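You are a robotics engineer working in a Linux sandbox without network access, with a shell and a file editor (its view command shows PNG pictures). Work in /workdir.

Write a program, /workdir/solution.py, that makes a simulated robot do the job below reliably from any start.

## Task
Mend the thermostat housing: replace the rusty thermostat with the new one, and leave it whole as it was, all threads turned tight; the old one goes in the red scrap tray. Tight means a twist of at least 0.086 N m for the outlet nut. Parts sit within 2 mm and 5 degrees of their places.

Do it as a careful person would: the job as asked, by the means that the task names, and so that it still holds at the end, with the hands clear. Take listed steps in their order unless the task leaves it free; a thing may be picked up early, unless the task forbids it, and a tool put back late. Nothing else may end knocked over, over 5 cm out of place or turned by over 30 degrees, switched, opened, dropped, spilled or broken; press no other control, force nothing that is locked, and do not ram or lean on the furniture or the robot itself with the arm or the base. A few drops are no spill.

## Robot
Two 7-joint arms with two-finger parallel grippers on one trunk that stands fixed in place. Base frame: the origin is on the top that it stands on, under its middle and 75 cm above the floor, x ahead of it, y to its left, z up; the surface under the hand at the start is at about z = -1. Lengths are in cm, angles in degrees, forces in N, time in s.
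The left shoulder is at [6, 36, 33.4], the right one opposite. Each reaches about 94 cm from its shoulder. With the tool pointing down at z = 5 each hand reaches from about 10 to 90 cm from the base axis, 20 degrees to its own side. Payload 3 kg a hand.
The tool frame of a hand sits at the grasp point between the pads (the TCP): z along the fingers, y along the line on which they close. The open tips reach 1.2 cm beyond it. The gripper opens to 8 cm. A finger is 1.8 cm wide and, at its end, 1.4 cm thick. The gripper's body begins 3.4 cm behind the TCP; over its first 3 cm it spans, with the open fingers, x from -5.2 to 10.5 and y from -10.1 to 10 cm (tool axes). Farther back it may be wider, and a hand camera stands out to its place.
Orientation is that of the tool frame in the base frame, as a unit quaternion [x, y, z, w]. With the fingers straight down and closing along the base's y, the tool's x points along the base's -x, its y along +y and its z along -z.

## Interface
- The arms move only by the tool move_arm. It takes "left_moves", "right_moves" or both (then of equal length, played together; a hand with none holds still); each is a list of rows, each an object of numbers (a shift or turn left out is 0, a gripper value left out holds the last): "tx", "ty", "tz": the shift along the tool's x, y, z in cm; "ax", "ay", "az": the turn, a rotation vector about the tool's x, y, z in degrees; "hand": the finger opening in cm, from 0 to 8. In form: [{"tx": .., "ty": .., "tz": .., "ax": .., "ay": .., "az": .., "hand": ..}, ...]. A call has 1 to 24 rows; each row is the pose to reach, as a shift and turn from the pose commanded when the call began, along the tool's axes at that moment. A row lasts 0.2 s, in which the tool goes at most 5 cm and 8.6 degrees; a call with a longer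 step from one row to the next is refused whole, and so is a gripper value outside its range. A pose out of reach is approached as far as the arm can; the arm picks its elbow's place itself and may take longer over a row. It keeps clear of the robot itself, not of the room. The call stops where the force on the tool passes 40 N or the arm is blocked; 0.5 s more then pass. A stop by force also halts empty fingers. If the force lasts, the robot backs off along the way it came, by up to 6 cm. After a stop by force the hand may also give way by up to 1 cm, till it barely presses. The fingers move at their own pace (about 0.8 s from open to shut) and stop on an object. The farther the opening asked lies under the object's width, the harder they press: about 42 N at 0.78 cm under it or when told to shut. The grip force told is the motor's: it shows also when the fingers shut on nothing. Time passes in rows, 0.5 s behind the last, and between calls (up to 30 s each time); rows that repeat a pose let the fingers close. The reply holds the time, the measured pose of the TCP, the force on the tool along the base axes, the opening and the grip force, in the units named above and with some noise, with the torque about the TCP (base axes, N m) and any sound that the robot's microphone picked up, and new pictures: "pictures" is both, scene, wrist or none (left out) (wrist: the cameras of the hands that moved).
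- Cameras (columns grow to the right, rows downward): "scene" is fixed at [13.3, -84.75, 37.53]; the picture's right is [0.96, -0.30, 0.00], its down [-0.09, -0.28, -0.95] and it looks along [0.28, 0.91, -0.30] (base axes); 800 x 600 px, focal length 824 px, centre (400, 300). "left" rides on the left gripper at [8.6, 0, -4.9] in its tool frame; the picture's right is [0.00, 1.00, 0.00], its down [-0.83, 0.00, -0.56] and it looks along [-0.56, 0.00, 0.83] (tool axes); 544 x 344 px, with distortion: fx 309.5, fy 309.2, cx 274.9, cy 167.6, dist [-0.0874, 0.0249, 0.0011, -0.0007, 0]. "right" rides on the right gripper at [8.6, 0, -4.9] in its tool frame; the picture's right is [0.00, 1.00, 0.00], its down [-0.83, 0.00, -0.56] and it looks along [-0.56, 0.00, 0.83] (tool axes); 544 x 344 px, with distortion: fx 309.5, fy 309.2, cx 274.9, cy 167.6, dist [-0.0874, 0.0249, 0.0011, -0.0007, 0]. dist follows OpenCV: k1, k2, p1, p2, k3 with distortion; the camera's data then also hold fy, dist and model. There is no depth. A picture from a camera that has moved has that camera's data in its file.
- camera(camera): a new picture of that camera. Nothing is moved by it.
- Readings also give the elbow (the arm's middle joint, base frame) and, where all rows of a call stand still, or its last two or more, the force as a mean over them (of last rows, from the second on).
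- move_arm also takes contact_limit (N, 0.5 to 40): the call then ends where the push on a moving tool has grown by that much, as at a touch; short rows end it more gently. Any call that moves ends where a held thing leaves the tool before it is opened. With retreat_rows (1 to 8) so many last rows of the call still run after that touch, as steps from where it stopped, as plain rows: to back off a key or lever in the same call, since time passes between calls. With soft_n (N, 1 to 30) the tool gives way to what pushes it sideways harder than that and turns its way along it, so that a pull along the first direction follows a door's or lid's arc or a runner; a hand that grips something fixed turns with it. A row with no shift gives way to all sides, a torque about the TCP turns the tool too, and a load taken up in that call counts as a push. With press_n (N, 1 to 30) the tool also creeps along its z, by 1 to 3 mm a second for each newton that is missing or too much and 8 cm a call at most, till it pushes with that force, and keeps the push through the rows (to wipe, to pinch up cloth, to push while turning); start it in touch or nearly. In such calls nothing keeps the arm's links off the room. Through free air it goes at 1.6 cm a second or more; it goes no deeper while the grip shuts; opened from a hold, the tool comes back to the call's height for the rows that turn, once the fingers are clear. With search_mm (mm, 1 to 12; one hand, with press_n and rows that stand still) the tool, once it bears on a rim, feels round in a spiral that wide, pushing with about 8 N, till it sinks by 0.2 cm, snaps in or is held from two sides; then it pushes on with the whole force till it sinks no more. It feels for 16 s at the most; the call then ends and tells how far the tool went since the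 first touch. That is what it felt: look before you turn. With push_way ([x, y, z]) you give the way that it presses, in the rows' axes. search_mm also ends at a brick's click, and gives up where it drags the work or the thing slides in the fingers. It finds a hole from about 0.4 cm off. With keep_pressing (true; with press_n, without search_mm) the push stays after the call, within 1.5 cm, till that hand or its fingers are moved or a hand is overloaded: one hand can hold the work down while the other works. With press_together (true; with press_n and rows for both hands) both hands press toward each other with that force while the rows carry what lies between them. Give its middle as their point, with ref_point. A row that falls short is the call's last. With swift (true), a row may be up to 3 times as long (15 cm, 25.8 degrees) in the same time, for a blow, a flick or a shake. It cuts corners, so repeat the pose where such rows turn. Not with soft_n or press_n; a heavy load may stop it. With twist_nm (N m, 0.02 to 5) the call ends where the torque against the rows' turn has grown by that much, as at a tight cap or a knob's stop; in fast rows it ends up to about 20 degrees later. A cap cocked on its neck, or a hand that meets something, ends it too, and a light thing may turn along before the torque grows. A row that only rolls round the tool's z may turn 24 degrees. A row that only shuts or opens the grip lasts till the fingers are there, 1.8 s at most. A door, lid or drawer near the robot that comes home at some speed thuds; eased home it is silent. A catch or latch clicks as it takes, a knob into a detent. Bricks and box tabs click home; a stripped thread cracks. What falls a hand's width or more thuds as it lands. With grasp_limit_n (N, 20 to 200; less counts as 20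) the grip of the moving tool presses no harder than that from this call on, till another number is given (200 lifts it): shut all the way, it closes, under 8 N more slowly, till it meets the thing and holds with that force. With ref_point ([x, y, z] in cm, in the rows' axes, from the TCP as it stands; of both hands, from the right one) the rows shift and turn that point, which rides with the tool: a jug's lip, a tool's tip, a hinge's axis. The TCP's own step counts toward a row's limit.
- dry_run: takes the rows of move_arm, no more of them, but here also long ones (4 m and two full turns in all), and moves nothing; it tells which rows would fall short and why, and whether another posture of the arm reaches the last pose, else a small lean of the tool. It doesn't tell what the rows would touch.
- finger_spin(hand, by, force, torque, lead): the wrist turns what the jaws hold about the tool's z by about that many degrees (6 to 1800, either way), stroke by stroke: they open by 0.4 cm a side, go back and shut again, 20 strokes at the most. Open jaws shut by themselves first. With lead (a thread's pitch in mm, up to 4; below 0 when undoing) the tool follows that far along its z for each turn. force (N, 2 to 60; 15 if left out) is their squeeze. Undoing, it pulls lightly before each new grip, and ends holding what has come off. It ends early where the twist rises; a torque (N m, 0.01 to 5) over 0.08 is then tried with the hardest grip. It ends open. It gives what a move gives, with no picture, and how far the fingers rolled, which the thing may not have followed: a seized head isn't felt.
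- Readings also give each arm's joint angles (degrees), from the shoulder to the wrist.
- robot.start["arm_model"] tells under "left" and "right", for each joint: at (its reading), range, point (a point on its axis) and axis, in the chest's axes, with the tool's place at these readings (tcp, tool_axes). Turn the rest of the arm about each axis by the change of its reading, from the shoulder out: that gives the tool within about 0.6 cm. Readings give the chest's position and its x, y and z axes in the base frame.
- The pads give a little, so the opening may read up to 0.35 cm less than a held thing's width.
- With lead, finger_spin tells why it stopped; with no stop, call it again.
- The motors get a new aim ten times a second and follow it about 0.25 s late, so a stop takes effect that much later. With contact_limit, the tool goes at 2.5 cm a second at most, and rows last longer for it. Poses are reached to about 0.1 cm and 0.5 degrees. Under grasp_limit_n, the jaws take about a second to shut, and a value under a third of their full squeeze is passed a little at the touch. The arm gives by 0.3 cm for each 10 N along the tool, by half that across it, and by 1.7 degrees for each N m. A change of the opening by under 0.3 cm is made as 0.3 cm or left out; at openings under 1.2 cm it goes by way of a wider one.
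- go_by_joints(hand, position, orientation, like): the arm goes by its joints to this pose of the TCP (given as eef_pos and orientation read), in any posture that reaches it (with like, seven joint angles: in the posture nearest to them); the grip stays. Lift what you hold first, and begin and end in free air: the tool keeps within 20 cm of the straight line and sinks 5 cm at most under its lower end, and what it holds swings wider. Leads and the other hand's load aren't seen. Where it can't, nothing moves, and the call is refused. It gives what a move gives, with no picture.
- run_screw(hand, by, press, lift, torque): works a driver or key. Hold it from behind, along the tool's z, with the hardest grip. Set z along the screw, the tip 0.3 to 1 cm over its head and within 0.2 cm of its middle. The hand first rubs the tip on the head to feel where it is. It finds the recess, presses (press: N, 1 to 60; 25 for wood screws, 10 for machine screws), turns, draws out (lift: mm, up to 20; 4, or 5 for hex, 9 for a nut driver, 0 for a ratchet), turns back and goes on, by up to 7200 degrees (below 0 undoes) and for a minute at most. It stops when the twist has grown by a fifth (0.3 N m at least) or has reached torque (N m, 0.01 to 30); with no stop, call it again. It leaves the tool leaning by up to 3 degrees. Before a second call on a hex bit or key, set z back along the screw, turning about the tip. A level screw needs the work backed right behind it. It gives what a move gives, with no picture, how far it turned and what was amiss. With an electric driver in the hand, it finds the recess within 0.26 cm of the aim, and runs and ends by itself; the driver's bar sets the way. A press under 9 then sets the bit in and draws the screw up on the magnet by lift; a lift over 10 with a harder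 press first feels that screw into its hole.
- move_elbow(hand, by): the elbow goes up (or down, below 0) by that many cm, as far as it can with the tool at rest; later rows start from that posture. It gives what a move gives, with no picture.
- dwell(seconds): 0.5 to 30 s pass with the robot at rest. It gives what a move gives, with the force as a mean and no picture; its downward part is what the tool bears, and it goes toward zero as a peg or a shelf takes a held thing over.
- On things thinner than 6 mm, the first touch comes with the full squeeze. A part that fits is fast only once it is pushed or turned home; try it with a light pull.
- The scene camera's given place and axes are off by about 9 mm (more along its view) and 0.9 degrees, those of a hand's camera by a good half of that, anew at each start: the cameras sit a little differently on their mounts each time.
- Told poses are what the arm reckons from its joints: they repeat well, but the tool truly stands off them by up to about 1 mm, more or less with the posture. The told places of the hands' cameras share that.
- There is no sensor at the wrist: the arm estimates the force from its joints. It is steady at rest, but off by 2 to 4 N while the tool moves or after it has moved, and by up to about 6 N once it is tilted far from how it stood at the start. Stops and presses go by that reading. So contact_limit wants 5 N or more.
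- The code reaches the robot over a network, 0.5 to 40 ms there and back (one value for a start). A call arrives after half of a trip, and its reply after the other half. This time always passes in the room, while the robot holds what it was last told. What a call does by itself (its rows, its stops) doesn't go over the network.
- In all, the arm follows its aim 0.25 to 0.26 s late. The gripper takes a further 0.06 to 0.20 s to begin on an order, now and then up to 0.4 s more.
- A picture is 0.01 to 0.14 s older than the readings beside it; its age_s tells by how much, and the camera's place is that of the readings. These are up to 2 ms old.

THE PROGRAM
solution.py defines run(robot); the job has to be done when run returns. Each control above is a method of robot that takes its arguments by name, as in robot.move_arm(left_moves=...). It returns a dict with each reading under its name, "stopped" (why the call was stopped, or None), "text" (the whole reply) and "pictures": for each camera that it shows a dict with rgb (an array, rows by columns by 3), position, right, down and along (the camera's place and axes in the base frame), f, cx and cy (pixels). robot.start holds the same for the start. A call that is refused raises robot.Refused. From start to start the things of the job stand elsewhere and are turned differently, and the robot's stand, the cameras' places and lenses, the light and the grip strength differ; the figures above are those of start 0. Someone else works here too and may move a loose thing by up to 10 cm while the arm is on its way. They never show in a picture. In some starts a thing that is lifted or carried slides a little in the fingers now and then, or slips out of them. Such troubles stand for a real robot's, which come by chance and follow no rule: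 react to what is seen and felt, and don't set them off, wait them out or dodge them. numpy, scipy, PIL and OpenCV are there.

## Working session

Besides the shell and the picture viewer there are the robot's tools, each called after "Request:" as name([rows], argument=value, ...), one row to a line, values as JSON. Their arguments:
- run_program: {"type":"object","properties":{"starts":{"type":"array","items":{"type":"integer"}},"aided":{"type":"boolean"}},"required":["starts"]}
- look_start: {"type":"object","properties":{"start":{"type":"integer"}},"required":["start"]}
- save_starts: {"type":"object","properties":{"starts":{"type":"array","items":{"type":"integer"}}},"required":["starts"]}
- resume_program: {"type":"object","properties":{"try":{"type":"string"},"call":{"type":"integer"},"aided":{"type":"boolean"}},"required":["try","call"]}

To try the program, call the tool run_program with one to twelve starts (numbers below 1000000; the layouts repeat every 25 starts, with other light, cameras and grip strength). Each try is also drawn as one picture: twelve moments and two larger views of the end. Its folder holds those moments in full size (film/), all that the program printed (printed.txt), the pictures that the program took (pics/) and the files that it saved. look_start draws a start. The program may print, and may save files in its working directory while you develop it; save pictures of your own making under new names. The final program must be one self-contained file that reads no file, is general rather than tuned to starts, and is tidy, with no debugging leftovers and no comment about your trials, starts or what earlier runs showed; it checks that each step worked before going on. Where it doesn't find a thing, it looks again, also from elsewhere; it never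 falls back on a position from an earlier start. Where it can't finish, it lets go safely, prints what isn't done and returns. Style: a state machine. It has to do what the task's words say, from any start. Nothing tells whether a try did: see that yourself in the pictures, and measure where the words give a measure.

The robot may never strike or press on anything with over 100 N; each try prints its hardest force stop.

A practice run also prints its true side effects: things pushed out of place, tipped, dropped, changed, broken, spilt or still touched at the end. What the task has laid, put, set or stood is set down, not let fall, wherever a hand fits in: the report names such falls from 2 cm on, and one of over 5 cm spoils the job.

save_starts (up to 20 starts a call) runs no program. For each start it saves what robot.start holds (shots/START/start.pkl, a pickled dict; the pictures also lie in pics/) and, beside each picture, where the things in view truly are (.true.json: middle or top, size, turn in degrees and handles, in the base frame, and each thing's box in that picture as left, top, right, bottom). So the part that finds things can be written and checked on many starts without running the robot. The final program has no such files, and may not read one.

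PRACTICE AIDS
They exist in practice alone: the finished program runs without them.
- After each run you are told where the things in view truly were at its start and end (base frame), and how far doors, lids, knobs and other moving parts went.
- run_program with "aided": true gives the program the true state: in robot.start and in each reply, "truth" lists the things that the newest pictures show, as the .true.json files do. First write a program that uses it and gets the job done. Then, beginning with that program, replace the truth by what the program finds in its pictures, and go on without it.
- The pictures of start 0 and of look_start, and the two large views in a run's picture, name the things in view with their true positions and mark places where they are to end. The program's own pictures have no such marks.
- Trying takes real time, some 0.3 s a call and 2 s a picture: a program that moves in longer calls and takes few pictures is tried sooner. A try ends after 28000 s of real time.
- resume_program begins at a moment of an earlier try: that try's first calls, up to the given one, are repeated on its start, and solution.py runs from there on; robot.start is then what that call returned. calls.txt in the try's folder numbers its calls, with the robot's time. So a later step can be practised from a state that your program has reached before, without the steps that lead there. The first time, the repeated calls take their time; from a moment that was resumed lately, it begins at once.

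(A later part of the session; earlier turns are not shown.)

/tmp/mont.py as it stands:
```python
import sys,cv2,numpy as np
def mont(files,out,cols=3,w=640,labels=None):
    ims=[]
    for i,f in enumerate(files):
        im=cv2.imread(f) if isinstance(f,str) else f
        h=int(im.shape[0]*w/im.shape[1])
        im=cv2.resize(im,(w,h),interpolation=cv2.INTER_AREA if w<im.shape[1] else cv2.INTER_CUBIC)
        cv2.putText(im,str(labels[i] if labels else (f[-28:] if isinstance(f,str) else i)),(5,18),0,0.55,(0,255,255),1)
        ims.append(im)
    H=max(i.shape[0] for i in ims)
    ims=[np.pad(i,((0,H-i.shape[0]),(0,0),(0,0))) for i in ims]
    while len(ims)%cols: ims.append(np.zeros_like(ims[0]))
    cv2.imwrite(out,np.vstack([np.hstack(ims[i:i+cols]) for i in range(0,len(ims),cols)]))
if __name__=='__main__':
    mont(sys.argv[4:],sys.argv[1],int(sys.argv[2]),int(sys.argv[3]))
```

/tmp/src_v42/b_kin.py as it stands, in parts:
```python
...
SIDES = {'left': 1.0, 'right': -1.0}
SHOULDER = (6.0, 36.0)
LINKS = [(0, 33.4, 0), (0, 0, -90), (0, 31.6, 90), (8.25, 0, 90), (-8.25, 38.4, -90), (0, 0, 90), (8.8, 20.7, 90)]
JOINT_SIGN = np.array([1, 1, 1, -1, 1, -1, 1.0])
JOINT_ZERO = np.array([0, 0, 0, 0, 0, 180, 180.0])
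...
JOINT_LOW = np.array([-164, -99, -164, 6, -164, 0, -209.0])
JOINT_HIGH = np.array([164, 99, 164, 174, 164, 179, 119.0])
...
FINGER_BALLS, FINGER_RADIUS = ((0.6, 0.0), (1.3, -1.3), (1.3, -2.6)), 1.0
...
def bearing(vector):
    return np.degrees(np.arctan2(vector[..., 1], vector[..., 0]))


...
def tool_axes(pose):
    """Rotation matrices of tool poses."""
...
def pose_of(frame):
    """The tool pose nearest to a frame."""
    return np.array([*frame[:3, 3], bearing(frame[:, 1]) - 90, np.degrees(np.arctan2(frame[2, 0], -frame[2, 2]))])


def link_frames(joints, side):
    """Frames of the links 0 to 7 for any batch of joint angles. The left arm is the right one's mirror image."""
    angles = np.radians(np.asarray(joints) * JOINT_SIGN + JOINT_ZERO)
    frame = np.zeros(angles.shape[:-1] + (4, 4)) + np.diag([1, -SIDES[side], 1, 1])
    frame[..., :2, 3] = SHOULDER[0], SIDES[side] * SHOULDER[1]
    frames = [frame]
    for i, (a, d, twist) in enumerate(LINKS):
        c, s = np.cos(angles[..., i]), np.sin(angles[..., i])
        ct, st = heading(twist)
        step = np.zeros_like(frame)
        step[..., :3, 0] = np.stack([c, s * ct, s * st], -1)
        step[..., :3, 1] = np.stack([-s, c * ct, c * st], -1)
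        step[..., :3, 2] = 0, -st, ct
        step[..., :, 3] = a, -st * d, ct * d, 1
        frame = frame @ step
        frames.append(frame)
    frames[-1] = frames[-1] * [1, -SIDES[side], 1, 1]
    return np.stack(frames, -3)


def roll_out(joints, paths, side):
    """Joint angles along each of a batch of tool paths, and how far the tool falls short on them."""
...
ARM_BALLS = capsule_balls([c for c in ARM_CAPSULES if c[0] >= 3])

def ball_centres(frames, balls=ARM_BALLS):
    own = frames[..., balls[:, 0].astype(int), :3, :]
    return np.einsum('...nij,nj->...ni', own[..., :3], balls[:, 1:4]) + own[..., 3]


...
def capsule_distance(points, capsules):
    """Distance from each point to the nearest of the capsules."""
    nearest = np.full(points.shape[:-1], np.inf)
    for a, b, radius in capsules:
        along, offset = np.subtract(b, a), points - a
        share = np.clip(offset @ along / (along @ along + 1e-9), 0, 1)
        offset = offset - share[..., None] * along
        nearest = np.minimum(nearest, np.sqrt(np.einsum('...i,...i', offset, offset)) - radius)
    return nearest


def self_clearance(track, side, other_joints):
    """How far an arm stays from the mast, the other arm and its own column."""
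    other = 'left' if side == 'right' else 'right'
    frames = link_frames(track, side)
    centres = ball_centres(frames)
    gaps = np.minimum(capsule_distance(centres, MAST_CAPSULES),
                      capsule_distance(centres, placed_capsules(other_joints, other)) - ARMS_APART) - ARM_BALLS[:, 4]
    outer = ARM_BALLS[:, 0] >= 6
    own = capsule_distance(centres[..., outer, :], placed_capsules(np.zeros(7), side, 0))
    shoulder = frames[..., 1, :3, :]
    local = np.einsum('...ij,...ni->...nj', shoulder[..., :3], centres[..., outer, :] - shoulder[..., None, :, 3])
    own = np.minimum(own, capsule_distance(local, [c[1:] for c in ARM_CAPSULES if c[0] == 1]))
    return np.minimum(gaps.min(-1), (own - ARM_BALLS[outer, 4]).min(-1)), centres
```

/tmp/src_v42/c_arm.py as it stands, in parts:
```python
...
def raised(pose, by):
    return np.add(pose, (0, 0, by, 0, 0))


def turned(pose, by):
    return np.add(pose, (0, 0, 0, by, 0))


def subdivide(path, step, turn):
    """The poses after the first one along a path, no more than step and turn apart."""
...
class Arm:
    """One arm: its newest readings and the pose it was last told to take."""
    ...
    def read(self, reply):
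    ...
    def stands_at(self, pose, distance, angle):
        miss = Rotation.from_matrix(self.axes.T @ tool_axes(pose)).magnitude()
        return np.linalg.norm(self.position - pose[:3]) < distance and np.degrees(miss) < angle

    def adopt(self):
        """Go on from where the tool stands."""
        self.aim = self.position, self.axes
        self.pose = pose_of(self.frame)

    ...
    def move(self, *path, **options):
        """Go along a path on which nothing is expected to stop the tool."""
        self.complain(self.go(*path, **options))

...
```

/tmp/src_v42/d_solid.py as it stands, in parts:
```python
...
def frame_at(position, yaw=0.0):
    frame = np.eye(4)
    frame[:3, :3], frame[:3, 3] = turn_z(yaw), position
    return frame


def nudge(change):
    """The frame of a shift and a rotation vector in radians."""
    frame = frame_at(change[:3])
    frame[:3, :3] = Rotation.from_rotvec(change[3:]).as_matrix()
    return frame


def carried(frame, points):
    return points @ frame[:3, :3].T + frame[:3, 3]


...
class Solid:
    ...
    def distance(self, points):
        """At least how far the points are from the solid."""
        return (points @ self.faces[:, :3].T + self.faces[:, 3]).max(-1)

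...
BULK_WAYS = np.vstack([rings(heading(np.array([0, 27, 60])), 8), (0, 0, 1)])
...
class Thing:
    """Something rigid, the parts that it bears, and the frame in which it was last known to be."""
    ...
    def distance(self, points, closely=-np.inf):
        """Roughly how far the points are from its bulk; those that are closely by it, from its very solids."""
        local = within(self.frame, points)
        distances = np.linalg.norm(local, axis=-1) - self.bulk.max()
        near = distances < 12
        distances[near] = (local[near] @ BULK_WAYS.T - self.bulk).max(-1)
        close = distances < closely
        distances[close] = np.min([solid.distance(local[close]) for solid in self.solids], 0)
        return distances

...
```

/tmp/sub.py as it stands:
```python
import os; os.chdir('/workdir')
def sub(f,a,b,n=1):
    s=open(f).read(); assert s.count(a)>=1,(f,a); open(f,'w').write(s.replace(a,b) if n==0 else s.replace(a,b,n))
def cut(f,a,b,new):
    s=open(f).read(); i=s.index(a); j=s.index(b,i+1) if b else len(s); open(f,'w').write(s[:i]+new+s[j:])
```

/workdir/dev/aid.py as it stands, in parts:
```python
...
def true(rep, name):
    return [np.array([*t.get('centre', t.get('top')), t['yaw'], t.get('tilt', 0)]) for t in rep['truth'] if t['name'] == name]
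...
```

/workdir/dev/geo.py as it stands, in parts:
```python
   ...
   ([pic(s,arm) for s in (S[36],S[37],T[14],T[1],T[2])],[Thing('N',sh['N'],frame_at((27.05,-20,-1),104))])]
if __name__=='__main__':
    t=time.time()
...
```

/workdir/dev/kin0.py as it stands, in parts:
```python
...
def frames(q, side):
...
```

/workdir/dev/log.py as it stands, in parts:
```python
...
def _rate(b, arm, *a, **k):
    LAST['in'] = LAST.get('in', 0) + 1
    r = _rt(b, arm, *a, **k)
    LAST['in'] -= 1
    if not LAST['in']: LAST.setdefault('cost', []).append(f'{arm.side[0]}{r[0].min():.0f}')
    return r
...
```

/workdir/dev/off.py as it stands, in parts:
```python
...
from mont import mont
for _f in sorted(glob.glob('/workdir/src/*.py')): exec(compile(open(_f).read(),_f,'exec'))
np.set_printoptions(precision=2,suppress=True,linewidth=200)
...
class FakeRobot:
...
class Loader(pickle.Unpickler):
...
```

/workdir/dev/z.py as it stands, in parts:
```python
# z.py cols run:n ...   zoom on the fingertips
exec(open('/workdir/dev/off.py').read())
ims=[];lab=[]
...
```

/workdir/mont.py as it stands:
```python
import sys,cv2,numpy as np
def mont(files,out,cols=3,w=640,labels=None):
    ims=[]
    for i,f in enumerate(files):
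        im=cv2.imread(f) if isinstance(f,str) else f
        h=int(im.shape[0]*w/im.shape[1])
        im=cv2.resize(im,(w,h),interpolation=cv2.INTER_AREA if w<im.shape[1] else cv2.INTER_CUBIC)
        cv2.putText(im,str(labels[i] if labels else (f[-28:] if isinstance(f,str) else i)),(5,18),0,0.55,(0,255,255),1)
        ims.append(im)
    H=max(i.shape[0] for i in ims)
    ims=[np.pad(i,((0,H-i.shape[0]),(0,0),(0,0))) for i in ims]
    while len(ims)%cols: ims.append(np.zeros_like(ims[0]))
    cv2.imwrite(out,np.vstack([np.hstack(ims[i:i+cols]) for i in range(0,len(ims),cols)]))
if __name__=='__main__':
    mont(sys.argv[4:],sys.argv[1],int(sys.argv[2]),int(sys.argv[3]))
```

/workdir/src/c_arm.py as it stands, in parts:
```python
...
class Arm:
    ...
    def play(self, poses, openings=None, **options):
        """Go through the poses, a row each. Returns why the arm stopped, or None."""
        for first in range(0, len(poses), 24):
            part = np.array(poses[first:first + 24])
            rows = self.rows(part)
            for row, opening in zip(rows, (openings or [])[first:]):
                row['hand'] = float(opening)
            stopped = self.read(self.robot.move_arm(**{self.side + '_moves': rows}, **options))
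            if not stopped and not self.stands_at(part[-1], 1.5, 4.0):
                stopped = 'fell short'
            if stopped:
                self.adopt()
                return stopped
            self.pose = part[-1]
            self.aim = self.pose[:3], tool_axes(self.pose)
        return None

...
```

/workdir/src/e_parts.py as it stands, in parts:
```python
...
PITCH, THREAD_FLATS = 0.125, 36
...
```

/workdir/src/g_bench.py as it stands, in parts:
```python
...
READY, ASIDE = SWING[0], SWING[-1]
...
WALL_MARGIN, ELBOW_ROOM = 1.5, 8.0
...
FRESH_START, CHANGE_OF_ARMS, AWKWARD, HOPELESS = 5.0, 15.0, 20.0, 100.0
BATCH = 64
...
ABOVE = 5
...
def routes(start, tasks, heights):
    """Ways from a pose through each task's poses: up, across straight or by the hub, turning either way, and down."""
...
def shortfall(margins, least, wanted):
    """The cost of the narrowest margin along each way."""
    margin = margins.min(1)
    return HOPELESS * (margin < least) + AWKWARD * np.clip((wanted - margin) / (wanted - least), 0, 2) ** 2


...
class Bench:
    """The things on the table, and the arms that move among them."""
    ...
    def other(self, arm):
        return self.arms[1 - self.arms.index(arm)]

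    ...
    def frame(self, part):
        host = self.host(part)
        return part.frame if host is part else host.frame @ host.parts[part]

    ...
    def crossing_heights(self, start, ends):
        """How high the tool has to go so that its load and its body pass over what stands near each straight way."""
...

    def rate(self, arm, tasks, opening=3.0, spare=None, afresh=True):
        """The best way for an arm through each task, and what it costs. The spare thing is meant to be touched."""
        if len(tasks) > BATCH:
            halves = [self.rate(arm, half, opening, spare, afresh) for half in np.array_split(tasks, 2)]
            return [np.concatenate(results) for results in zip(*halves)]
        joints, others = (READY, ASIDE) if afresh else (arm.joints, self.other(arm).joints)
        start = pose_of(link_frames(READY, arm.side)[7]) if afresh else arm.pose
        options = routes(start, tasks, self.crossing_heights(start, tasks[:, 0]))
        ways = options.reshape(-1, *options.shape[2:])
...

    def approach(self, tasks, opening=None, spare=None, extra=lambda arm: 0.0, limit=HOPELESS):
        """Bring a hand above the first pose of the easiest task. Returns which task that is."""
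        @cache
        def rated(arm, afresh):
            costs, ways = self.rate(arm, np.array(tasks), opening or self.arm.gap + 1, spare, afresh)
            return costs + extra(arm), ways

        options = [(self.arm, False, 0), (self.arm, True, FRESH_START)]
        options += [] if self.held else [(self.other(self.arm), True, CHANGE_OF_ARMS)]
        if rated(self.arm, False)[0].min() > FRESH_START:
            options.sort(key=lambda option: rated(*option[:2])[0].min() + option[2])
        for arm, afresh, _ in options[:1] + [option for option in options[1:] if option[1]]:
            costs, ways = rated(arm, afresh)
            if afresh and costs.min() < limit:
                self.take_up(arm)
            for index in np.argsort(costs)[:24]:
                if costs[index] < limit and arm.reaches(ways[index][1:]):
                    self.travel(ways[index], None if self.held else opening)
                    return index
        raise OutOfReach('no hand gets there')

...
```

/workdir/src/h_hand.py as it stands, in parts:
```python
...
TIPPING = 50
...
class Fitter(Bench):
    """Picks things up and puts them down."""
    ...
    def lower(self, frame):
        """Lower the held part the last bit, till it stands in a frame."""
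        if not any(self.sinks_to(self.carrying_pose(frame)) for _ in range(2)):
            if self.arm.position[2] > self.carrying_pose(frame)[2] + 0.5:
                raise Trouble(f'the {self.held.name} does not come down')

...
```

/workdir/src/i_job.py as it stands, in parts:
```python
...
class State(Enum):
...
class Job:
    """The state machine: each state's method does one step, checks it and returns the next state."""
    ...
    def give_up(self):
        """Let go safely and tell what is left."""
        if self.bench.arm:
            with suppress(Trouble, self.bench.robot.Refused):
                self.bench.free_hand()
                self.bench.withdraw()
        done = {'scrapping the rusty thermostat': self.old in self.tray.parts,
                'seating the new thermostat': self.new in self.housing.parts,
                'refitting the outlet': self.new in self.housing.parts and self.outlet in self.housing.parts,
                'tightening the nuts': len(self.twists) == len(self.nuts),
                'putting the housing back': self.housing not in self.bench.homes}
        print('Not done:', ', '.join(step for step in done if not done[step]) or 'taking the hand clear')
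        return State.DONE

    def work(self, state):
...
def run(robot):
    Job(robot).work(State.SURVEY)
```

```bash
cd /workdir && cp -r src /tmp/src_v51 && export OMP_NUM_THREADS=1 OPENBLAS_NUM_THREADS=1 && cat > /tmp/a.py <<'E'
exec(open('dev/off.py').read())
import os,re
out={}
for d in sorted(glob.glob('runs/039_*')+glob.glob('runs/042_*')+glob.glob('runs/051_*')):
    ns=sorted(int(f[2:-4]) for f in os.listdir(d) if f.startswith('ck'))
    for n in ns[:5]:
        J,st=Loader(open(f'{d}/ck{n}.pkl','rb')).load()
        if st=='UNDO_NUT':
            s=int(d.split('start')[1]); b=J.bench
            out[s%25]=dict(frames=[t.frame for t in (J.housing,J.tray,J.leaflet,J.new)],wall=b.wall,bare=b.bare,table=b.table); break
pickle.dump(out,open('dev/bases.pkl','wb')); print(sorted(out))
E
python /tmp/a.py
cat > dev/sim.py <<'E'
# planning-only simulator: sim.py mode drops first last [-v]
import os
exec(open('/workdir/dev/off.py').read().replace('/workdir/src', os.environ.get('SRC', '/workdir/src')))
import functools, traceback
cv2.setNumThreads(1)
BASES = pickle.load(open('/workdir/dev/bases.pkl', 'rb'))
class W: pass
def say(*a):
    W.log.append(' '.join(str(round(float(x), 1) if isinstance(x, float) else x) for x in a))
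    if W.verbose: _print(W.log[-1], flush=True)
_print = print
def print(*a): say(*a)
def put(a, q):
    T = link_frames(q, a.side)[7]; a.joints = np.array(q, float); a.frame = T; a.position = T[:3, 3]; a.axes = T[:3, :3]
RESTS = {'nut': [(0, .75), (98, .15), (180, .1)], 'outlet': [(0, .8), (114, .2)], 'housing': [(0, 1)], 't': [(0, .5), (65, .4), (143, .1)]}
def posed(part, xy, lean, way, roll):
    f = frame_at((*xy, 0), way) @ nudge([0, 0, 0, 0, np.radians(lean), 0]) @ frame_at(0, roll)
    f[2, 3] = W.b.table - carried(f, part.corners)[:, 2].min(); return f
def clear_of(part, frame, others, m=0.1):
    t = Thing('x', part.solids, frame)
    return all(o.distance(carried(frame, t.corners), 3).min() > m and t.distance(carried(o.frame, o.corners), 3).min() > m for o in others)
def land(part, frame, gentle=False):
    R = RESTS.get(part.name, RESTS['t']); rng = W.rng; lean0 = np.degrees(np.arccos(np.clip(frame[2, 2], -1, 1)))
    others = [t for t in W.b.things if t is not part]
    for k in range(400):
        lean = R[rng.choice(len(R), p=[p for _, p in R])][0]; way = rng.uniform(0, 360)
        if gentle: lean, way = (0 if lean0 < TIPPING else min([l for l, _ in R[1:]] or [0], key=lambda l: abs(l - lean0))), bearing(frame[:, 2])
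        roll = {'nut': 30, 'outlet': 60}.get(part.name, 0) if lean else bearing(frame[:, 0]) - way + rng.normal() * 5
        f = posed(part, frame[:2, 3] + rng.normal(size=2) * ((0.1 if gentle else 1.0) + 0.05 * k), lean, way, roll)
        if clear_of(part, f, others): break
    W.true[part] = f; say('LANDS', part.name, f[:3, 3], lean, 'gaps', [(o.name[:3], round(float(o.distance(carried(f, part.corners), 3).min()), 1)) for o in others if o.distance(carried(f, part.corners), 3).min() < 5])
def play(a, poses, openings=None, **k):
    poses = np.array(poses); b = W.b; stop = None
    if b.held and W.rows is not None and np.linalg.norm(poses[-1, :2] - a.pose[:2]) > 2:
        if W.rows <= len(poses): poses, stop = poses[:W.rows], 'left the tool'
        W.rows = None if stop else W.rows - len(poses)
    track, short = roll_out(a.joints, np.vstack([poses, poses[-1:], poses[-1:]])[None], a.side)
    put(a, track[0, -1])
    if openings: a.gap = openings[-1] or (b.held.grip.width if b.held and b.held not in W.true else W.width if not b.held else 0)
    if stop:
        W.drops -= 1; a.gap = 0; land(b.held, a.frame @ b.hold)
    if not stop and not a.stands_at(poses[-1], 1.5, 4.0): stop = 'fell short'
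    if stop: a.adopt(); return stop
    a.pose = poses[-1]; a.aim = a.pose[:3], tool_axes(a.pose)
Arm.play = play
Arm.reaches = lambda a, path: roll_out(a.joints, np.array(subdivide([turned(a.pose, 360 * round((path[0][3] - a.pose[3]) / 360)), *path], 6, 15))[None], a.side)[1].max() < 1.5
def take_posture(a, q): put(a, q); a.adopt()
Arm.take_posture = take_posture
Arm.is_held_back = lambda a: W.b.held is not None
Arm.settle = lambda a, pose, tol: a.move(pose)
def spin_nut(arm, flats): arm.move(turned(arm.pose, 30), turned(arm.pose, -30), raised(arm.pose, flats * PITCH / 6), turn=20)
def wrench_nut(arm, a, b): return 0.2 if b < a else None
def align(*a, **k): return 1.0
class Pic:
    def __init__(s, arm): s.arm = arm; s.centre = (arm.frame @ (8.6, 0, -4.9, 1))[:3]; s.along = arm.axes @ (-.56, 0, .83)
    def has(s, p): d = p - s.centre; return d @ s.along / np.linalg.norm(d) > 0.84
def _look(b, arm=None):
    if b.held: b.held.frame = b.arm.frame @ b.hold
    return Pic(arm or b.arm)
Bench.look = _look
def _sees(b, t, *pics):
    f = W.true.get(t, t.frame)
    if not any(p.has(f[:3, 3] + (0, 0, h)) for p in pics for h in (0, 3, 6)): return False
    if np.degrees(np.arccos(np.clip(f[:3, 2] @ t.frame[:3, 2], -1, 1))) > 12: return False
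    t.frame = f; W.true.pop(t, 0); return True
Bench.sees = _sees
def likely_places(pics, part, others, low, high):
    c = carried(W.true[part], part.corners.mean(0))
    return np.array([c if (c > low).all() and (c < high).all() and any(p.has(c) for p in pics) else (low + high) / 2])
def tumble(pics, part, others, place):
    if np.linalg.norm(carried(W.true[part], part.corners.mean(0)) - place) > 2: return 0
    part.frame = W.true.pop(part); return 1
Fitter.check_bare = lambda *a: None
Fitter.sits = lambda *a: True
Job.is_scrapped = lambda j: True
def wrapm(cls, name, before=None, after=None):
    f = getattr(cls, name)
    @functools.wraps(f)
    def g(*a, **k):
        if before: before(*a, **k)
        r = f(*a, **k)
        if after: after(r, *a, **k)
        return r
    setattr(cls, name, g)
def _g0(b, part): W.width = part.grip.width; W.grasps += 1
def _g1(r, b, part):
    W.rows = int(W.rng.uniform(1, 20)) if W.drops > 0 and W.rng.random() < W.p else None
    say('  grasp', part.name)
wrapm(Fitter, 'grasp', _g0, _g1)
def _lose(r, b, part, why):
    if part not in W.true: land(part, part.frame, True)
wrapm(Bench, 'lose', after=_lose)
_rt = Bench.rate
def _rate(b, arm, *a, **k):
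    W.depth += 1; r = _rt(b, arm, *a, **k); W.depth -= 1
    if not W.depth: W.cost.append(f'{arm.side[0]}{r[0].min():.0f}'); W.rated.append(r)
    return r
Bench.rate = _rate
def _tv(b, way, *a):
    c = min(cs[i] for cs, ws in W.rated if ws.shape[1:] == way.shape for i in np.nonzero((ws == way).all((1, 2)))[0])
    W.worst = max(W.worst, c); W.hard += c > 30
    say('  go', b.arm.side, way[ABOVE + 1].round(), f'c={c:.0f} top={way[:, 2].max():.0f}', *W.cost); W.cost = []
wrapm(Bench, 'travel', _tv)
_ap = Bench.approach
def _ap2(b, *a, **k):
    W.rated = []
    try: return _ap(b, *a, **k)
    except OutOfReach: say('  oor', sys._getframe(1).f_code.co_name, *W.cost); W.cost = []; raise
Bench.approach = _ap2
wrapm(Bench, 'take_up', lambda b, arm: say('  take_up', arm.side))
def _st(s):
    def before(j):
        say(s.name); W.states.append(s.name); W.cks.append(pickle.dumps((j, W.true, s.name)))
        if len(W.states) > 90: raise SystemError
    return before
for _s in State:
    if hasattr(Job, _s.name.lower()) and _s.name != 'CHOOSE': wrapm(Job, _s.name.lower(), _st(_s))
def make(seed, mode):
    rng = np.random.default_rng(seed); keys = sorted(BASES); B = BASES[keys[seed % len(keys)]]
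    J = Job(FakeRobot()); b = J.bench; T = [J.housing, J.tray, J.leaflet, J.new]
    b.table, b.bare, b.wall = B['table'], B['bare'].copy(), B['wall'].copy()
    for t, f in zip(T, B['frames']): t.frame = f
    for t, (s0, a0, s1, a1) in zip(T, [(.3, 1, 2.5, 30), (.4, 1, 2.5, 8), (.6, 1, .6, 1), (.3, 0, 4, 0)]):
        s, a = (s1, a1) if mode == 'wide' else (s0, a0)
        for _ in range(200):
            f = frame_at(t.place + (*rng.normal(size=2) * s, 0), t.yaw + rng.normal() * a); p = f[:2, 3]
            if mode != 'wide' or (clear_of(t, f, [o for o in T if o is not t], 2.5) and np.linalg.norm(p) > (20 if t is J.housing else 13)
                                  and np.hypot(p[0] - 6, abs(p[1]) - 36) > 16.5): t.frame = f; break
    return J, rng
def simulate(seed, mode, drops, verbose=False):
    J, W.rng = make(seed, mode); W.J, W.b = J, J.bench
    W.true, W.rows, W.width, W.drops, W.p, W.log, W.verbose = {}, None, 0, drops, .3, [], verbose
    W.depth, W.cost, W.worst, W.hard, W.states, W.grasps, W.cks, W.rated = 0, [], 0, 0, [], 0, [], []
    t0 = time.process_time()
    try: J.work(State.CALIBRATE)
    except SystemError: say('Not done: endless')
    except Exception: say('Not done: ' + traceback.format_exc()[-600:])
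    ok = W.log[-1].startswith('Done')
    tr = Counter(l for l in W.log if ': ' in l and l.split(':')[0].isupper() and not any(w in l for w in ('left the tool', 'slipped', 'askew')))
    _print(seed, f'L{sorted(BASES)[seed % len(BASES)]}', 'OK' if ok else 'FAIL', f'g{W.grasps} d{drops - W.drops} worst {W.worst:.0f} hard {W.hard} cpu {time.process_time() - t0:.0f}', *[f'[{v}x {k}]' for k, v in tr.items()], W.log[-1] if 'Error' in W.log[-1] or 'endless' in W.log[-1] else '', flush=True)
    os.makedirs('/tmp/sim', exist_ok=True); name = f'/tmp/sim/{mode}{drops}_{seed}'
    open(name + '.txt', 'w').write('\n'.join(W.log) + '\n')
    if tr or not ok: pickle.dump(W.cks, open(name + '.pkl', 'wb'))
def state(name, k):
    J, W.true, s = pickle.loads(pickle.load(open(f'/tmp/sim/{name}.pkl', 'rb'))[k]); W.J, W.b = J, J.bench
    W.rows, W.width, W.drops, W.p, W.log, W.verbose, W.rng = None, 0, 0, 0, [], True, np.random.default_rng(0)
    W.depth, W.cost, W.worst, W.hard, W.states, W.grasps, W.cks, W.rated = 0, [], 0, 0, [], 0, [], []
    return J, s
if __name__ == '__main__' and len(sys.argv) > 3:
    a = [x for x in sys.argv[3:] if x != '-v']
    for seed in ([int(x) for x in a[0].split(',')] if len(a) == 1 else range(*map(int, a))): simulate(seed, sys.argv[1], int(sys.argv[2]), '-v' in sys.argv)
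E
time python dev/sim.py same 0 0 -v | cut -c1-150
```

```text
[0, 1, 2, 3, 4, 5, 6, 8, 9, 10, 11, 12, 13, 14, 15, 16, 17, 18, 19, 20, 21, 22, 23, 24]
CALIBRATE
  take_up left
  go left [ 19.  -3.  13. -50.   0.] c=1 top=38 l1
  go left [  24.   -3.   13. -130.    0.] c=1 top=13 l1
  go left [  22.   -6.   13. -210.    0.] c=1 top=13 l1
UNDO_NUT
  go left [  21.   -6.    9. -175.    0.] c=0 top=13 l2 r3 l2 r2 l1 r1 l0
  grasp housing
  go left [  27.   -7.    9. -175.    0.] c=2 top=13 l2
  go left [  32.   -7.    8. -175.    0.] c=2 top=13 l2
  grasp nut
  go left [  35.  -23.    1. -120.    0.] c=7 top=13 l7 l20
UNDO_NUT
  go left [ 24.  -3.   8. -55.   0.] c=3 top=13 l2 r3 l3
  grasp nut
  go left [ 16. -14.   1.  -0.  -0.] c=14 top=13 l14 l25
UNDO_NUT
  go left [  25.  -12.    8. -115.    0.] c=3 top=13 l2 r3 l3 l3 r22
  grasp nut
  go left [ 40. -22.   1.   0.  -0.] c=9 top=13 l9 l22
REMOVE_OUTLET
  go left [27. -7.  9.  5.  0.] c=1 top=13 l2 r1 l1
  grasp outlet
  go left [  40.  -31.    4. -120.    0.] c=8 top=13 l8 l19
SCRAP_OLD
  take_up right
  go right [27. -7.  6. 65.  0.] c=3 top=38 l35 r2 l1 l1 r3 l3
  go right [27. -7. 13. 50.  0.] c=1 top=13 r1
  go right [ 27.  -7.  13. 130.   0.] c=2 top=13 r2
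  go right [ 27.  -7.  13. 210.   0.] c=2 top=13 r1
  go right [ 27.  -7.   6. 205.   0.] c=2 top=13 r2
  grasp rusty thermostat
  go right [ 18.  10.   4. 101.   0.] c=9 top=13 r7 r19
FIT_NEW
  oor reach l1 r3 r229 r229 l125
  go right [ 22. -27.   4.  42.  42.] c=6 top=24 l2 r1 l1 r3 l2 r1 r4 r3 l3
  grasp new thermostat
  go right [ 30. -25.   4.  60.  42.] c=7 top=8 r6 r19
  take_up left
  go left [ 30. -25.   4.   0.   0.] c=2 top=38 l1 r3 r227 r228 l2 r2
  grasp new thermostat
  go left [27. -7.  6.  5. -0.] c=5 top=13 l5
FIT_OUTLET
  go left [  40.  -31.    4. -100.    0.] c=3 top=10 l2 r3 l1 r1 l2
  grasp outlet
  go left [27. -7.  9. 25. -0.] c=4 top=13 l4
FIT_NUT
  go left [ 35. -23.   1.  -0.   0.] c=7 top=13 l3 r2 l7 l3 r131
  grasp nut
  go left [  32.   -7.    9. -167.   -0.] c=6 top=13 l6 l17
TIGHTEN_NUT
FIT_NUT
  go left [ 16. -14.   1.  -0.   0.] c=9 top=13 l2 r3 l9 l8 r238
  grasp nut
  go left [ 24.  -3.   9. -47.   0.] c=5 top=13 l5
TIGHTEN_NUT
FIT_NUT
  go left [ 40. -22.   1.   0.   0.] c=3 top=24 l2 r22 l3 l3 r28
  grasp nut
  go left [  25.  -12.    9. -107.    0.] c=5 top=13 l5 l17
TIGHTEN_NUT
PUT_BACK
  go left [ 27.  -7.   9. -95.   0.] c=0 top=13 l1 r1 l0
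  grasp housing
  go left [ 21.  -6.   9. -95.   0.] c=3 top=15 l3
FINISH
Done. Twists of the nuts: 0.20 N m, 0.20 N m, 0.20 N m
0 L0 OK g13 d0 worst 14 hard 0 cpu 39 
real	0m39.353s
user	0m38.841s
sys	0m0.508s
```

```bash
cd /workdir && export OMP_NUM_THREADS=1 OPENBLAS_NUM_THREADS=1 && (SRC=/tmp/src_v51 python dev/sim.py same 0 0 24 > /tmp/base_same0.txt 2>&1 &) ; cat > /tmp/p.py <<'E'
exec(open('/workdir/dev/sim.py').read())
import cProfile,pstats
cProfile.run("simulate(1,'same',0)",'/tmp/prof'); pstats.Stats('/tmp/prof').sort_stats('tottime').print_stats(14)
E
python /tmp/p.py | cut -c1-150
```

```text
1 L1 OK g11 d0 worst 17 hard 0 cpu 37 
Mon Jan  4 14:42:13 2027    /tmp/prof

         11421458 function calls (11420720 primitive calls) in 36.768 seconds

   Ordered by: internal time
   List reduced from 452 to 14 due to restriction <14>

   ncalls  tottime  percall  cumtime  percall filename:lineno(function)
      900   12.927    0.014   15.933    0.018 /workdir/src/b_kin.py:130(capsule_distance)
     6975    4.608    0.001    4.608    0.001 {built-in method numpy._core._multiarray_umath.c_einsum}
    81217    4.158    0.000    4.158    0.000 {method 'reduce' of 'numpy.ufunc' objects}
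    24078    2.903    0.000    5.842    0.000 /workdir/src/b_kin.py:63(link_frames)
     2895    2.490    0.001    7.658    0.003 /workdir/src/d_solid.py:97(distance)
     2895    1.179    0.000    1.179    0.000 /workdir/src/d_solid.py:22(within)
      472    0.897    0.002    8.626    0.018 /workdir/src/b_kin.py:83(roll_out)
   177512    0.478    0.000    1.052    0.000 /workdir/src/b_kin.py:30(heading)
   360/90    0.458    0.001   34.628    0.385 /workdir/src/g_bench.py:109(rate)
      225    0.318    0.001    0.634    0.003 /workdir/src/b_kin.py:119(ball_centres)
```

```bash
cd /workdir && export OMP_NUM_THREADS=1 OPENBLAS_NUM_THREADS=1 && cat > /tmp/e.py <<'E'
exec(open('/tmp/sub.py').read())
cut('src/b_kin.py','''    nearest = np.full(points.shape[:-1], np.inf)''','def self_clearance','''    columns = np.float32(points.reshape(-1, 3).T.copy())
    nearest = np.inf
    for a, b, radius in capsules:
        along, offset = np.float32(np.subtract(b, a)), columns - np.float32(a)[:, None]
        offset -= along[:, None] * np.clip(along @ offset / (along @ along + 1e-9), 0, 1)
        nearest = np.minimum(nearest, np.sqrt((offset * offset).sum(0)) - radius)
    return nearest.reshape(points.shape[:-1])


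''')
sub('src/b_kin.py','''    own = frames[..., balls[:, 0].astype(int), :3, :]
    return np.einsum('...nij,nj->...ni', own[..., :3], balls[:, 1:4]) + own[..., 3]
''','''    own = frames[..., ARM_BALLS[:, 0].astype(int), :3, :]
    return np.einsum('...nij,nj->...ni', own[..., :3], ARM_BALLS[:, 1:4]) + own[..., 3]
''')
sub('src/b_kin.py','def ball_centres(frames, balls=ARM_BALLS):','def ball_centres(frames):')
sub('src/b_kin.py','''    local = np.einsum('...ij,...ni->...nj', shoulder[..., :3], centres[..., outer, :] - shoulder[..., None, :, 3])
''','''    local = (centres[..., outer, :] - shoulder[..., None, :, 3]) @ shoulder[..., :3]
''')
sub('src/d_solid.py','''        distances = np.linalg.norm(local, axis=-1) - self.bulk.max()
        near = distances < 12
        distances[near] = (local[near] @ BULK_WAYS.T - self.bulk).max(-1)
''','''        distances = np.sqrt(local ** 2 @ np.ones(3)) - self.bulk.max()
        near = distances < 12
        distances[near] = (BULK_WAYS @ local[near].T - self.bulk[:, None]).max(0)
''')
cut('src/g_bench.py','''    def rate(self''','''    def approach(''','''    def crowding(self, arm, poses, track, other_joints, opening, spare):
        """What it costs that an arm comes near the robot, the room or the things along each of its tracks."""
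        own, centres = self_clearance(track, arm.side, other_joints)
        fingers = np.array([(0, side * (opening / 2 + y), z) for side in (-1, 1) for y, z in FINGER_BALLS])
        tips = poses[:, :, None, :3] + np.einsum('...ij,nj->...ni', tool_axes(poses), fingers)
        from_wall = -(centres[..., :2] @ self.wall[:2] + self.wall[2]) - WALL_MARGIN
        room = (np.minimum(centres[..., 2] - self.table, from_wall) - ARM_BALLS[:, 4]).min(-1)
        centres, radii = np.concatenate([centres, tips], 2), np.r_[ARM_BALLS[:, 4], [FINGER_RADIUS] * len(fingers)]
        for thing in self.things:
            if thing is not spare:
                room = np.minimum(room, (thing.distance(centres, 3.0) - radii).min(-1))
        return shortfall(own, 0.5, 6) + shortfall(room, 0.3, 3)

    def rate(self, arm, tasks, opening=3.0, spare=None, afresh=True):
        """The best way for an arm through each task, and what it costs. The spare thing is meant to be touched."""
        if len(tasks) > BATCH:
            halves = [self.rate(arm, half, opening, spare, afresh) for half in np.array_split(tasks, 2)]
            return [np.concatenate(results) for results in zip(*halves)]
        joints, others = (READY, ASIDE) if afresh else (arm.joints, self.other(arm).joints)
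        start = pose_of(link_frames(READY, arm.side)[7]) if afresh else arm.pose
        options = routes(start, tasks, self.crossing_heights(start, tasks[:, 0]))
        ways = options.reshape(-1, *options.shape[2:])
        poses = np.linspace(ways[:, :-1], ways[:, 1:], 5, axis=2)[:, :, 1:].reshape(len(ways), -1, 5)
        poses, track, short = (values[:, 3:] for values in (poses, *roll_out(joints, poses, arm.side)))
        play = np.minimum(track - JOINT_LOW, JOINT_HIGH - track).min(-1)
        length = abs(np.diff(ways, axis=1)).sum(1) @ (2, 2, 2, 1, 2)
        costs = shortfall(play, 1.5, 12) + HOPELESS * (short.max(1) > 1) + length / 100
        possible = costs < HOPELESS
        costs[possible] += self.crowding(arm, poses[possible], track[possible], others, opening, spare)
        if self.held:
            costs += (ways[:, :, 2].max(1) - ways[:, -1, 2]) / 2
        for place in self.bumps:
            costs += 2 * AWKWARD * (np.linalg.norm(ways[:, ABOVE, :3] - place, axis=1) < 4)
        costs = costs.reshape(len(options), -1)
        return costs.min(0), options[costs.argmin(0), range(len(tasks))]

''')
E
python /tmp/e.py; python /tmp/p.py | cut -c1-150; cat /tmp/base_same0.txt
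```

```text
1 L1 OK g11 d0 worst 17 hard 0 cpu 11 
Mon Jan  4 14:42:38 2027    /tmp/prof

         11379758 function calls (11379020 primitive calls) in 11.238 seconds

   Ordered by: internal time
   List reduced from 454 to 14 due to restriction <14>

   ncalls  tottime  percall  cumtime  percall filename:lineno(function)
    24078    2.597    0.000    5.295    0.000 /workdir/src/b_kin.py:63(link_frames)
      472    0.866    0.002    8.341    0.018 /workdir/src/b_kin.py:83(roll_out)
     2895    0.600    0.000    0.996    0.000 /workdir/src/d_solid.py:97(distance)
   177512    0.458    0.000    1.007    0.000 /workdir/src/b_kin.py:30(heading)
    84397    0.421    0.000    0.421    0.000 {method 'reduce' of 'numpy.ufunc' objects}
      900    0.350    0.000    0.537    0.001 /workdir/src/b_kin.py:130(capsule_distance)
     2895    0.249    0.000    0.249    0.000 /workdir/src/d_solid.py:22(within)
  1619759    0.163    0.000    0.163    0.000 {built-in method numpy.asanyarray}


0 L0 OK g13 d0 worst 14 hard 0 cpu 39 
```

```bash
cd /workdir && export OMP_NUM_THREADS=1 OPENBLAS_NUM_THREADS=1 && pkill -f dev/sim.py; cat > /tmp/e.py <<'E'
exec(open('/tmp/sub.py').read())
cut('src/b_kin.py','''    angles = np.radians(np.asarray(joints) * JOINT_SIGN''','''    frames[-1] = frames[-1] *''','''    angles = np.radians(np.asarray(joints) * JOINT_SIGN + JOINT_ZERO)[..., None]
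    steps = np.tile(LINKS, (*angles.shape[:-2], 1, 1, 1))
    steps[..., 0] = np.cos(angles) * LINKS[..., 0] + np.sin(angles) * LINKS[..., 1]
    steps[..., 1] = np.cos(angles) * LINKS[..., 1] - np.sin(angles) * LINKS[..., 0]
    frames = [np.zeros_like(steps[..., 0, :, :]) + np.diag([1, -SIDES[side], 1, 1])]
    frames[0][..., :2, 3] = SHOULDER[0], SIDES[side] * SHOULDER[1]
    for i in range(len(LINKS)):
        frames.append(frames[-1] @ steps[..., i, :, :])
''')
cut('src/b_kin.py','LINKS = [','JOINT_SIGN','''# The frame of each link in that of the one before, from its two offsets and the cosine and sine of its twist.
LINKS = np.array([[(1, 0, 0, a), (0, c, -s, -s * d), (0, s, c, c * d), (0, 0, 0, 1)] for a, d, c, s in [
    (0, 33.4, 1, 0), (0, 0, 0, -1), (0, 31.6, 0, 1), (8.25, 0, 0, 1), (-8.25, 38.4, 0, -1), (0, 0, 0, 1),
    (8.8, 20.7, 0, 1)]])
''')
E
python /tmp/e.py; python /tmp/p.py | cut -c1-150
```

```text
1 L1 OK g11 d0 worst 17 hard 0 cpu 9 
Mon Jan  4 14:42:54 2027    /tmp/prof

         5933997 function calls (5933028 primitive calls) in 8.697 seconds

   Ordered by: internal time
   List reduced from 454 to 14 due to restriction <14>

   ncalls  tottime  percall  cumtime  percall filename:lineno(function)
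    24078    2.048    0.000    2.624    0.000 /workdir/src/b_kin.py:66(link_frames)
      472    0.879    0.002    5.779    0.012 /workdir/src/b_kin.py:80(roll_out)
     2895    0.626    0.000    1.035    0.000 /workdir/src/d_solid.py:97(distance)
    84397    0.432    0.000    0.432    0.000 {method 'reduce' of 'numpy.ufunc' objects}
      900    0.365    0.000    0.559    0.001 /workdir/src/b_kin.py:127(capsule_distance)
     2895    0.254    0.000    0.254    0.000 /workdir/src/d_solid.py:22(within)
      450    0.123    0.000    0.123    0.000 {built-in method numpy._core._multiarray_umath.c_einsum}
      696    0.114    0.000    0.181    0.000 /workdir/src/d_solid.py:33(__init__)
    41011    0.097    0.000    0.097    0.000 {method 'reshape' of 'numpy.ndarray' objects}
```

```bash
cd /workdir && cat > dev/batch.sh <<'E'
#!/bin/bash
# batch.sh mode drops first last
cd /workdir; export OMP_NUM_THREADS=1 OPENBLAS_NUM_THREADS=1
export SRC=/tmp/src_snap_$$; cp -r src $SRC
python dev/sim.py $1 $2 $3 $4 2 > /tmp/b_$$_0 2>&1 &
python dev/sim.py $1 $2 $(($3+1)) $4 2 > /tmp/b_$$_1 2>&1; wait
sort -n /tmp/b_$$_[01] > /tmp/res_$1$2.txt; rm -r $SRC
grep "FAIL\|\[" /tmp/res_$1$2.txt | cut -c1-200 | sed 's/no hand gets there/oor/g'
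awk '{n++; ok+=$3=="OK"; g+=substr($4,2); d+=substr($5,2); w+=$7; h+=$9; c+=$11} END{print "'$1$2'", ok"/"n, "grasps", g/n, "drops", d/n, "worst", w/n, "hard", h/n, "cpu", c/n}' /tmp/res_$1$2.txt
E
chmod +x dev/batch.sh; time dev/batch.sh same 0 0 96
```

```text
8 L9 OK g14 d0 worst 24 hard 0 cpu 15 [1x FIT_NEW: the left arm stopped: fell short] [1x RECOVER: the left arm stopped: fell short] 
28 L4 OK g17 d0 worst 28 hard 0 cpu 25 [2x SCRAP_OLD: oor] 
35 L12 OK g15 d0 worst 17 hard 0 cpu 12 [1x FIT_NEW: the right arm stopped: fell short] 
74 L2 OK g14 d0 worst 18 hard 0 cpu 15 [1x FIT_NEW: the left arm stopped: fell short] [1x RECOVER: the left arm stopped: fell short] 
same0 96/96 grasps 12.7604 drops 0 worst 21.2604 hard 0.0833333 cpu 9.125
real	7m45.634s
user	14m36.162s
sys	0m4.151s
```

```bash
cd /workdir && time dev/batch.sh wide 0 0 96
```

```text
4 L4 FAIL g4 d0 worst 16 hard 0 cpu 6 [9x REMOVE_OUTLET: oor] 
21 L22 FAIL g3 d0 worst 28 hard 0 cpu 3 [9x REMOVE_OUTLET: oor] 
45 L22 FAIL g4 d0 worst 22 hard 0 cpu 6 [9x REMOVE_OUTLET: oor] 
69 L22 FAIL g4 d0 worst 25 hard 0 cpu 5 [9x REMOVE_OUTLET: oor] 
93 L22 FAIL g4 d0 worst 22 hard 0 cpu 5 [9x REMOVE_OUTLET: oor] 
wide0 91/96 grasps 12.0938 drops 0 worst 20.9792 hard 0.0729167 cpu 9.34375
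real	7m58.061s
user	14m59.994s
sys	0m4.295s
```

```bash
cd /workdir && time dev/batch.sh same 1 0 80
```

```text
Still running in the background as job /tmp/bash_jobs.1000/4a8833bbcbe3 (pid 12093).
```

```bash
cd /workdir && grep -B12 -A12 "FIT_NEW: " /tmp/sim/same0_8.txt | cut -c1-130; echo; grep -B8 -A6 "FIT_NEW: " /tmp/sim/same0_35.txt | cut -c1-130; echo;  sed -n '/^SCRAP_OLD$/,/^FIT_NEW/p' /tmp/sim/same0_28.txt | cut -c1-130
```

```text
  go left [ 46.  24.   4. -40.  -0.] c=7 top=13 l7 l19
SCRAP_OLD
  oor reach l128 r1 l2 l1 r128
  go left [ 22. -12.   6. -30.   0.] c=2 top=24 l2 r2 l2 r1 l4 r2 l2 l1 r128
  grasp rusty thermostat
  go left [34.  8.  3.  0.  0.] c=6 top=13 l6 l21
  go left [ 34.   8.   4.  40. -15.] c=3 top=7 l2 r1 l1 l3 r1
  grasp rusty thermostat
  go left [ 24.  13.   4.  60. -15.] c=14 top=8 l14 l22
FIT_NEW
  oor reach l1 r128 l228 l128 r228
  take_up left
FIT_NEW: the left arm stopped: fell short
RECOVER
RECOVER: the left arm stopped: fell short
RECOVER
MAKE_WAY
  take_up left
  go left [ 22. -12.   5. -10.   0.] c=1 top=38 l3 r2 l1 r128 l2 r1 l227 l33 r30 l229 l2 r2 l1 r10 l228 l1 r128 l229
  grasp housing
  go left [ 28. -10.   5. -10.   0.] c=3 top=10 l3
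FIT_NEW
  oor reach l1 r6 l127 l128 r228
  go left [ 10. -23.   4.  20.  42.] c=19 top=24 l5 r2 l1 r6 l2 r1 l15 l15 r10
  grasp new thermostat

FIT_NEW
  oor reach l124 r1 r229 r227 l21
  go right [11. -8.  4.  1. 42.] c=5 top=24 l1 r4 l124 r1 l1 r1 r5 r3 l3
  grasp new thermostat
  go right [ 29.  -6.   4. -60.  42.] c=3 top=8 r2 r19
  go right [ 29.  -6.   4. -80.   0.] c=1 top=8 l124 r1 r1
  grasp new thermostat
  take_up right
FIT_NEW: the right arm stopped: fell short
RECOVER
  go right [ 31.  -7.   4. -60.   0.] c=4 top=11 r230 r17 r228 r4
FIT_NEW
  go right [ 31.  -7.   4. -60.   0.] c=0 top=8 l124 r1 r0
  grasp new thermostat
  take_up right

SCRAP_OLD
  oor reach l126 r2 l3 l1 r129
  oor reach l10 r9 l2 r1 l122 r16 l3 l1 r129
SCRAP_OLD: no hand gets there
RECOVER
MAKE_WAY
  go left [  32.  -29.    1. -240.   15.] c=8 top=12 l10 r3 l7 l4 r4
  grasp nut
  go left [  34.  -37.    1. -240.   15.] c=18 top=8 l18 l28
SCRAP_OLD
  oor reach l126 r2 l6 l1 r129
  oor reach l10 r9 l2 r1 l122 r16 l6 l1 r129
SCRAP_OLD: no hand gets there
RECOVER
MAKE_WAY
  take_up left
  go left [ 37. -26.   1.   0. -15.] c=6 top=38 l17 r3 l13 l3 r12 l9
  grasp nut
  go left [   5.  -13.    1. -240.  -15.] c=25 top=11 l25 l36
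SCRAP_OLD
  oor reach l126 r2 l6 l1 r129
  go left [  25.  -14.    6. -234.    0.] c=6 top=11 l8 r9 l2 r1 l18 r16 l6 l1 r129
  grasp rusty thermostat
  go left [   5.  -19.    4. -120.   -0.] c=18 top=13 l18 l35
  go left [   5.  -19.    4. -120.  -15.] c=13 top=8 l2 r1 l12 l8 r14
  grasp rusty thermostat
  go left [  17.   10.    5. -256.  -15.] c=25 top=24 l25 l22
FIT_NEW
```

```bash
cd /workdir; cat /tmp/bash_jobs.1000/4a8833bbcbe3/stdout /tmp/bash_jobs.1000/4a8833bbcbe3/stderr; cat /tmp/bash_jobs.1000/4a8833bbcbe3/rc; pgrep -fa sim.py; wc -l /tmp/b_*
```

```text
1 L1 FAIL g5 d1 worst 17 hard 0 cpu 23 [9x STAND_UP: oor] [8x MAKE_WAY: oor] 
8 L9 OK g15 d1 worst 20 hard 0 cpu 21 [1x FIT_NEW: the left arm stopped: fell short] [1x RECOVER: the left arm stopped: fell short] 
11 L12 OK g15 d1 worst 17 hard 0 cpu 20 [1x FIT_NUT: oor] 
20 L21 OK g18 d1 worst 26 hard 0 cpu 24 [1x STAND_UP: oor] 
21 L22 FAIL g5 d1 worst 29 hard 0 cpu 22 [9x STAND_UP: oor] [8x MAKE_WAY: oor] 
22 L23 FAIL g13 d1 worst 22 hard 0 cpu 20 [9x STAND_UP: oor] 
24 L0 OK g13 d1 worst 26 hard 0 cpu 14 [1x FIT_NUT: oor] 
25 L1 OK g13 d1 worst 15 hard 0 cpu 15 [1x FIT_NUT: oor] 
26 L2 OK g15 d1 worst 17 hard 0 cpu 17 [1x STAND_UP: oor] 
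31 L8 OK g15 d1 worst 18 hard 0 cpu 19 [1x FIT_NUT: oor] 
32 L9 OK g14 d1 worst 28 hard 0 cpu 14 [1x FIT_NEW: the left arm stopped: fell short] 
35 L12 OK g15 d1 worst 23 hard 0 cpu 20 [1x FIT_NUT: oor] 
36 L13 OK g14 d1 worst 17 hard 0 cpu 15 [1x FIT_NUT: oor] 
38 L15 FAIL g5 d1 worst 17 hard 0 cpu 29 [9x STAND_UP: oor] [8x MAKE_WAY: oor] 
47 L24 FAIL g16 d1 worst 17 hard 0 cpu 26 [9x STAND_UP: oor] 
50 L2 OK g16 d1 worst 24 hard 0 cpu 23 [1x FIT_NEW: the left arm stopped: fell short] [1x RECOVER: the left arm stopped: fell short] 
57 L10 FAIL g6 d1 worst 27 hard 0 cpu 30 [9x STAND_UP: oor] [7x MAKE_WAY: oor] 
58 L11 FAIL g19 d1 worst 19 hard 0 cpu 57 [9x FIT_NUT: oor] 
60 L13 FAIL g14 d1 worst 13 hard 0 cpu 23 [9x STAND_UP: oor] 
64 L17 OK g15 d1 worst 19 hard 0 cpu 14 [1x FIT_NUT: oor] 
68 L21 OK g14 d1 worst 34 hard 1 cpu 12 [1x STAND_UP: oor] 
72 L0 FAIL g17 d1 worst 14 hard 0 cpu 27 [9x STAND_UP: oor] 
74 L2 OK g15 d1 worst 16 hard 0 cpu 17 [1x STAND_UP: oor] 
same1 71/80 grasps 13.6375 drops 1 worst 21.525 hard 0.075 cpu 15.175

real	10m47.917s
user	20m12.831s
sys	0m6.261s
0
   48 /tmp/b_12042_0
   48 /tmp/b_12042_1
   48 /tmp/b_12068_0
   48 /tmp/b_12068_1
   40 /tmp/b_12095_0
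   40 /tmp/b_12095_1
  272 total
```

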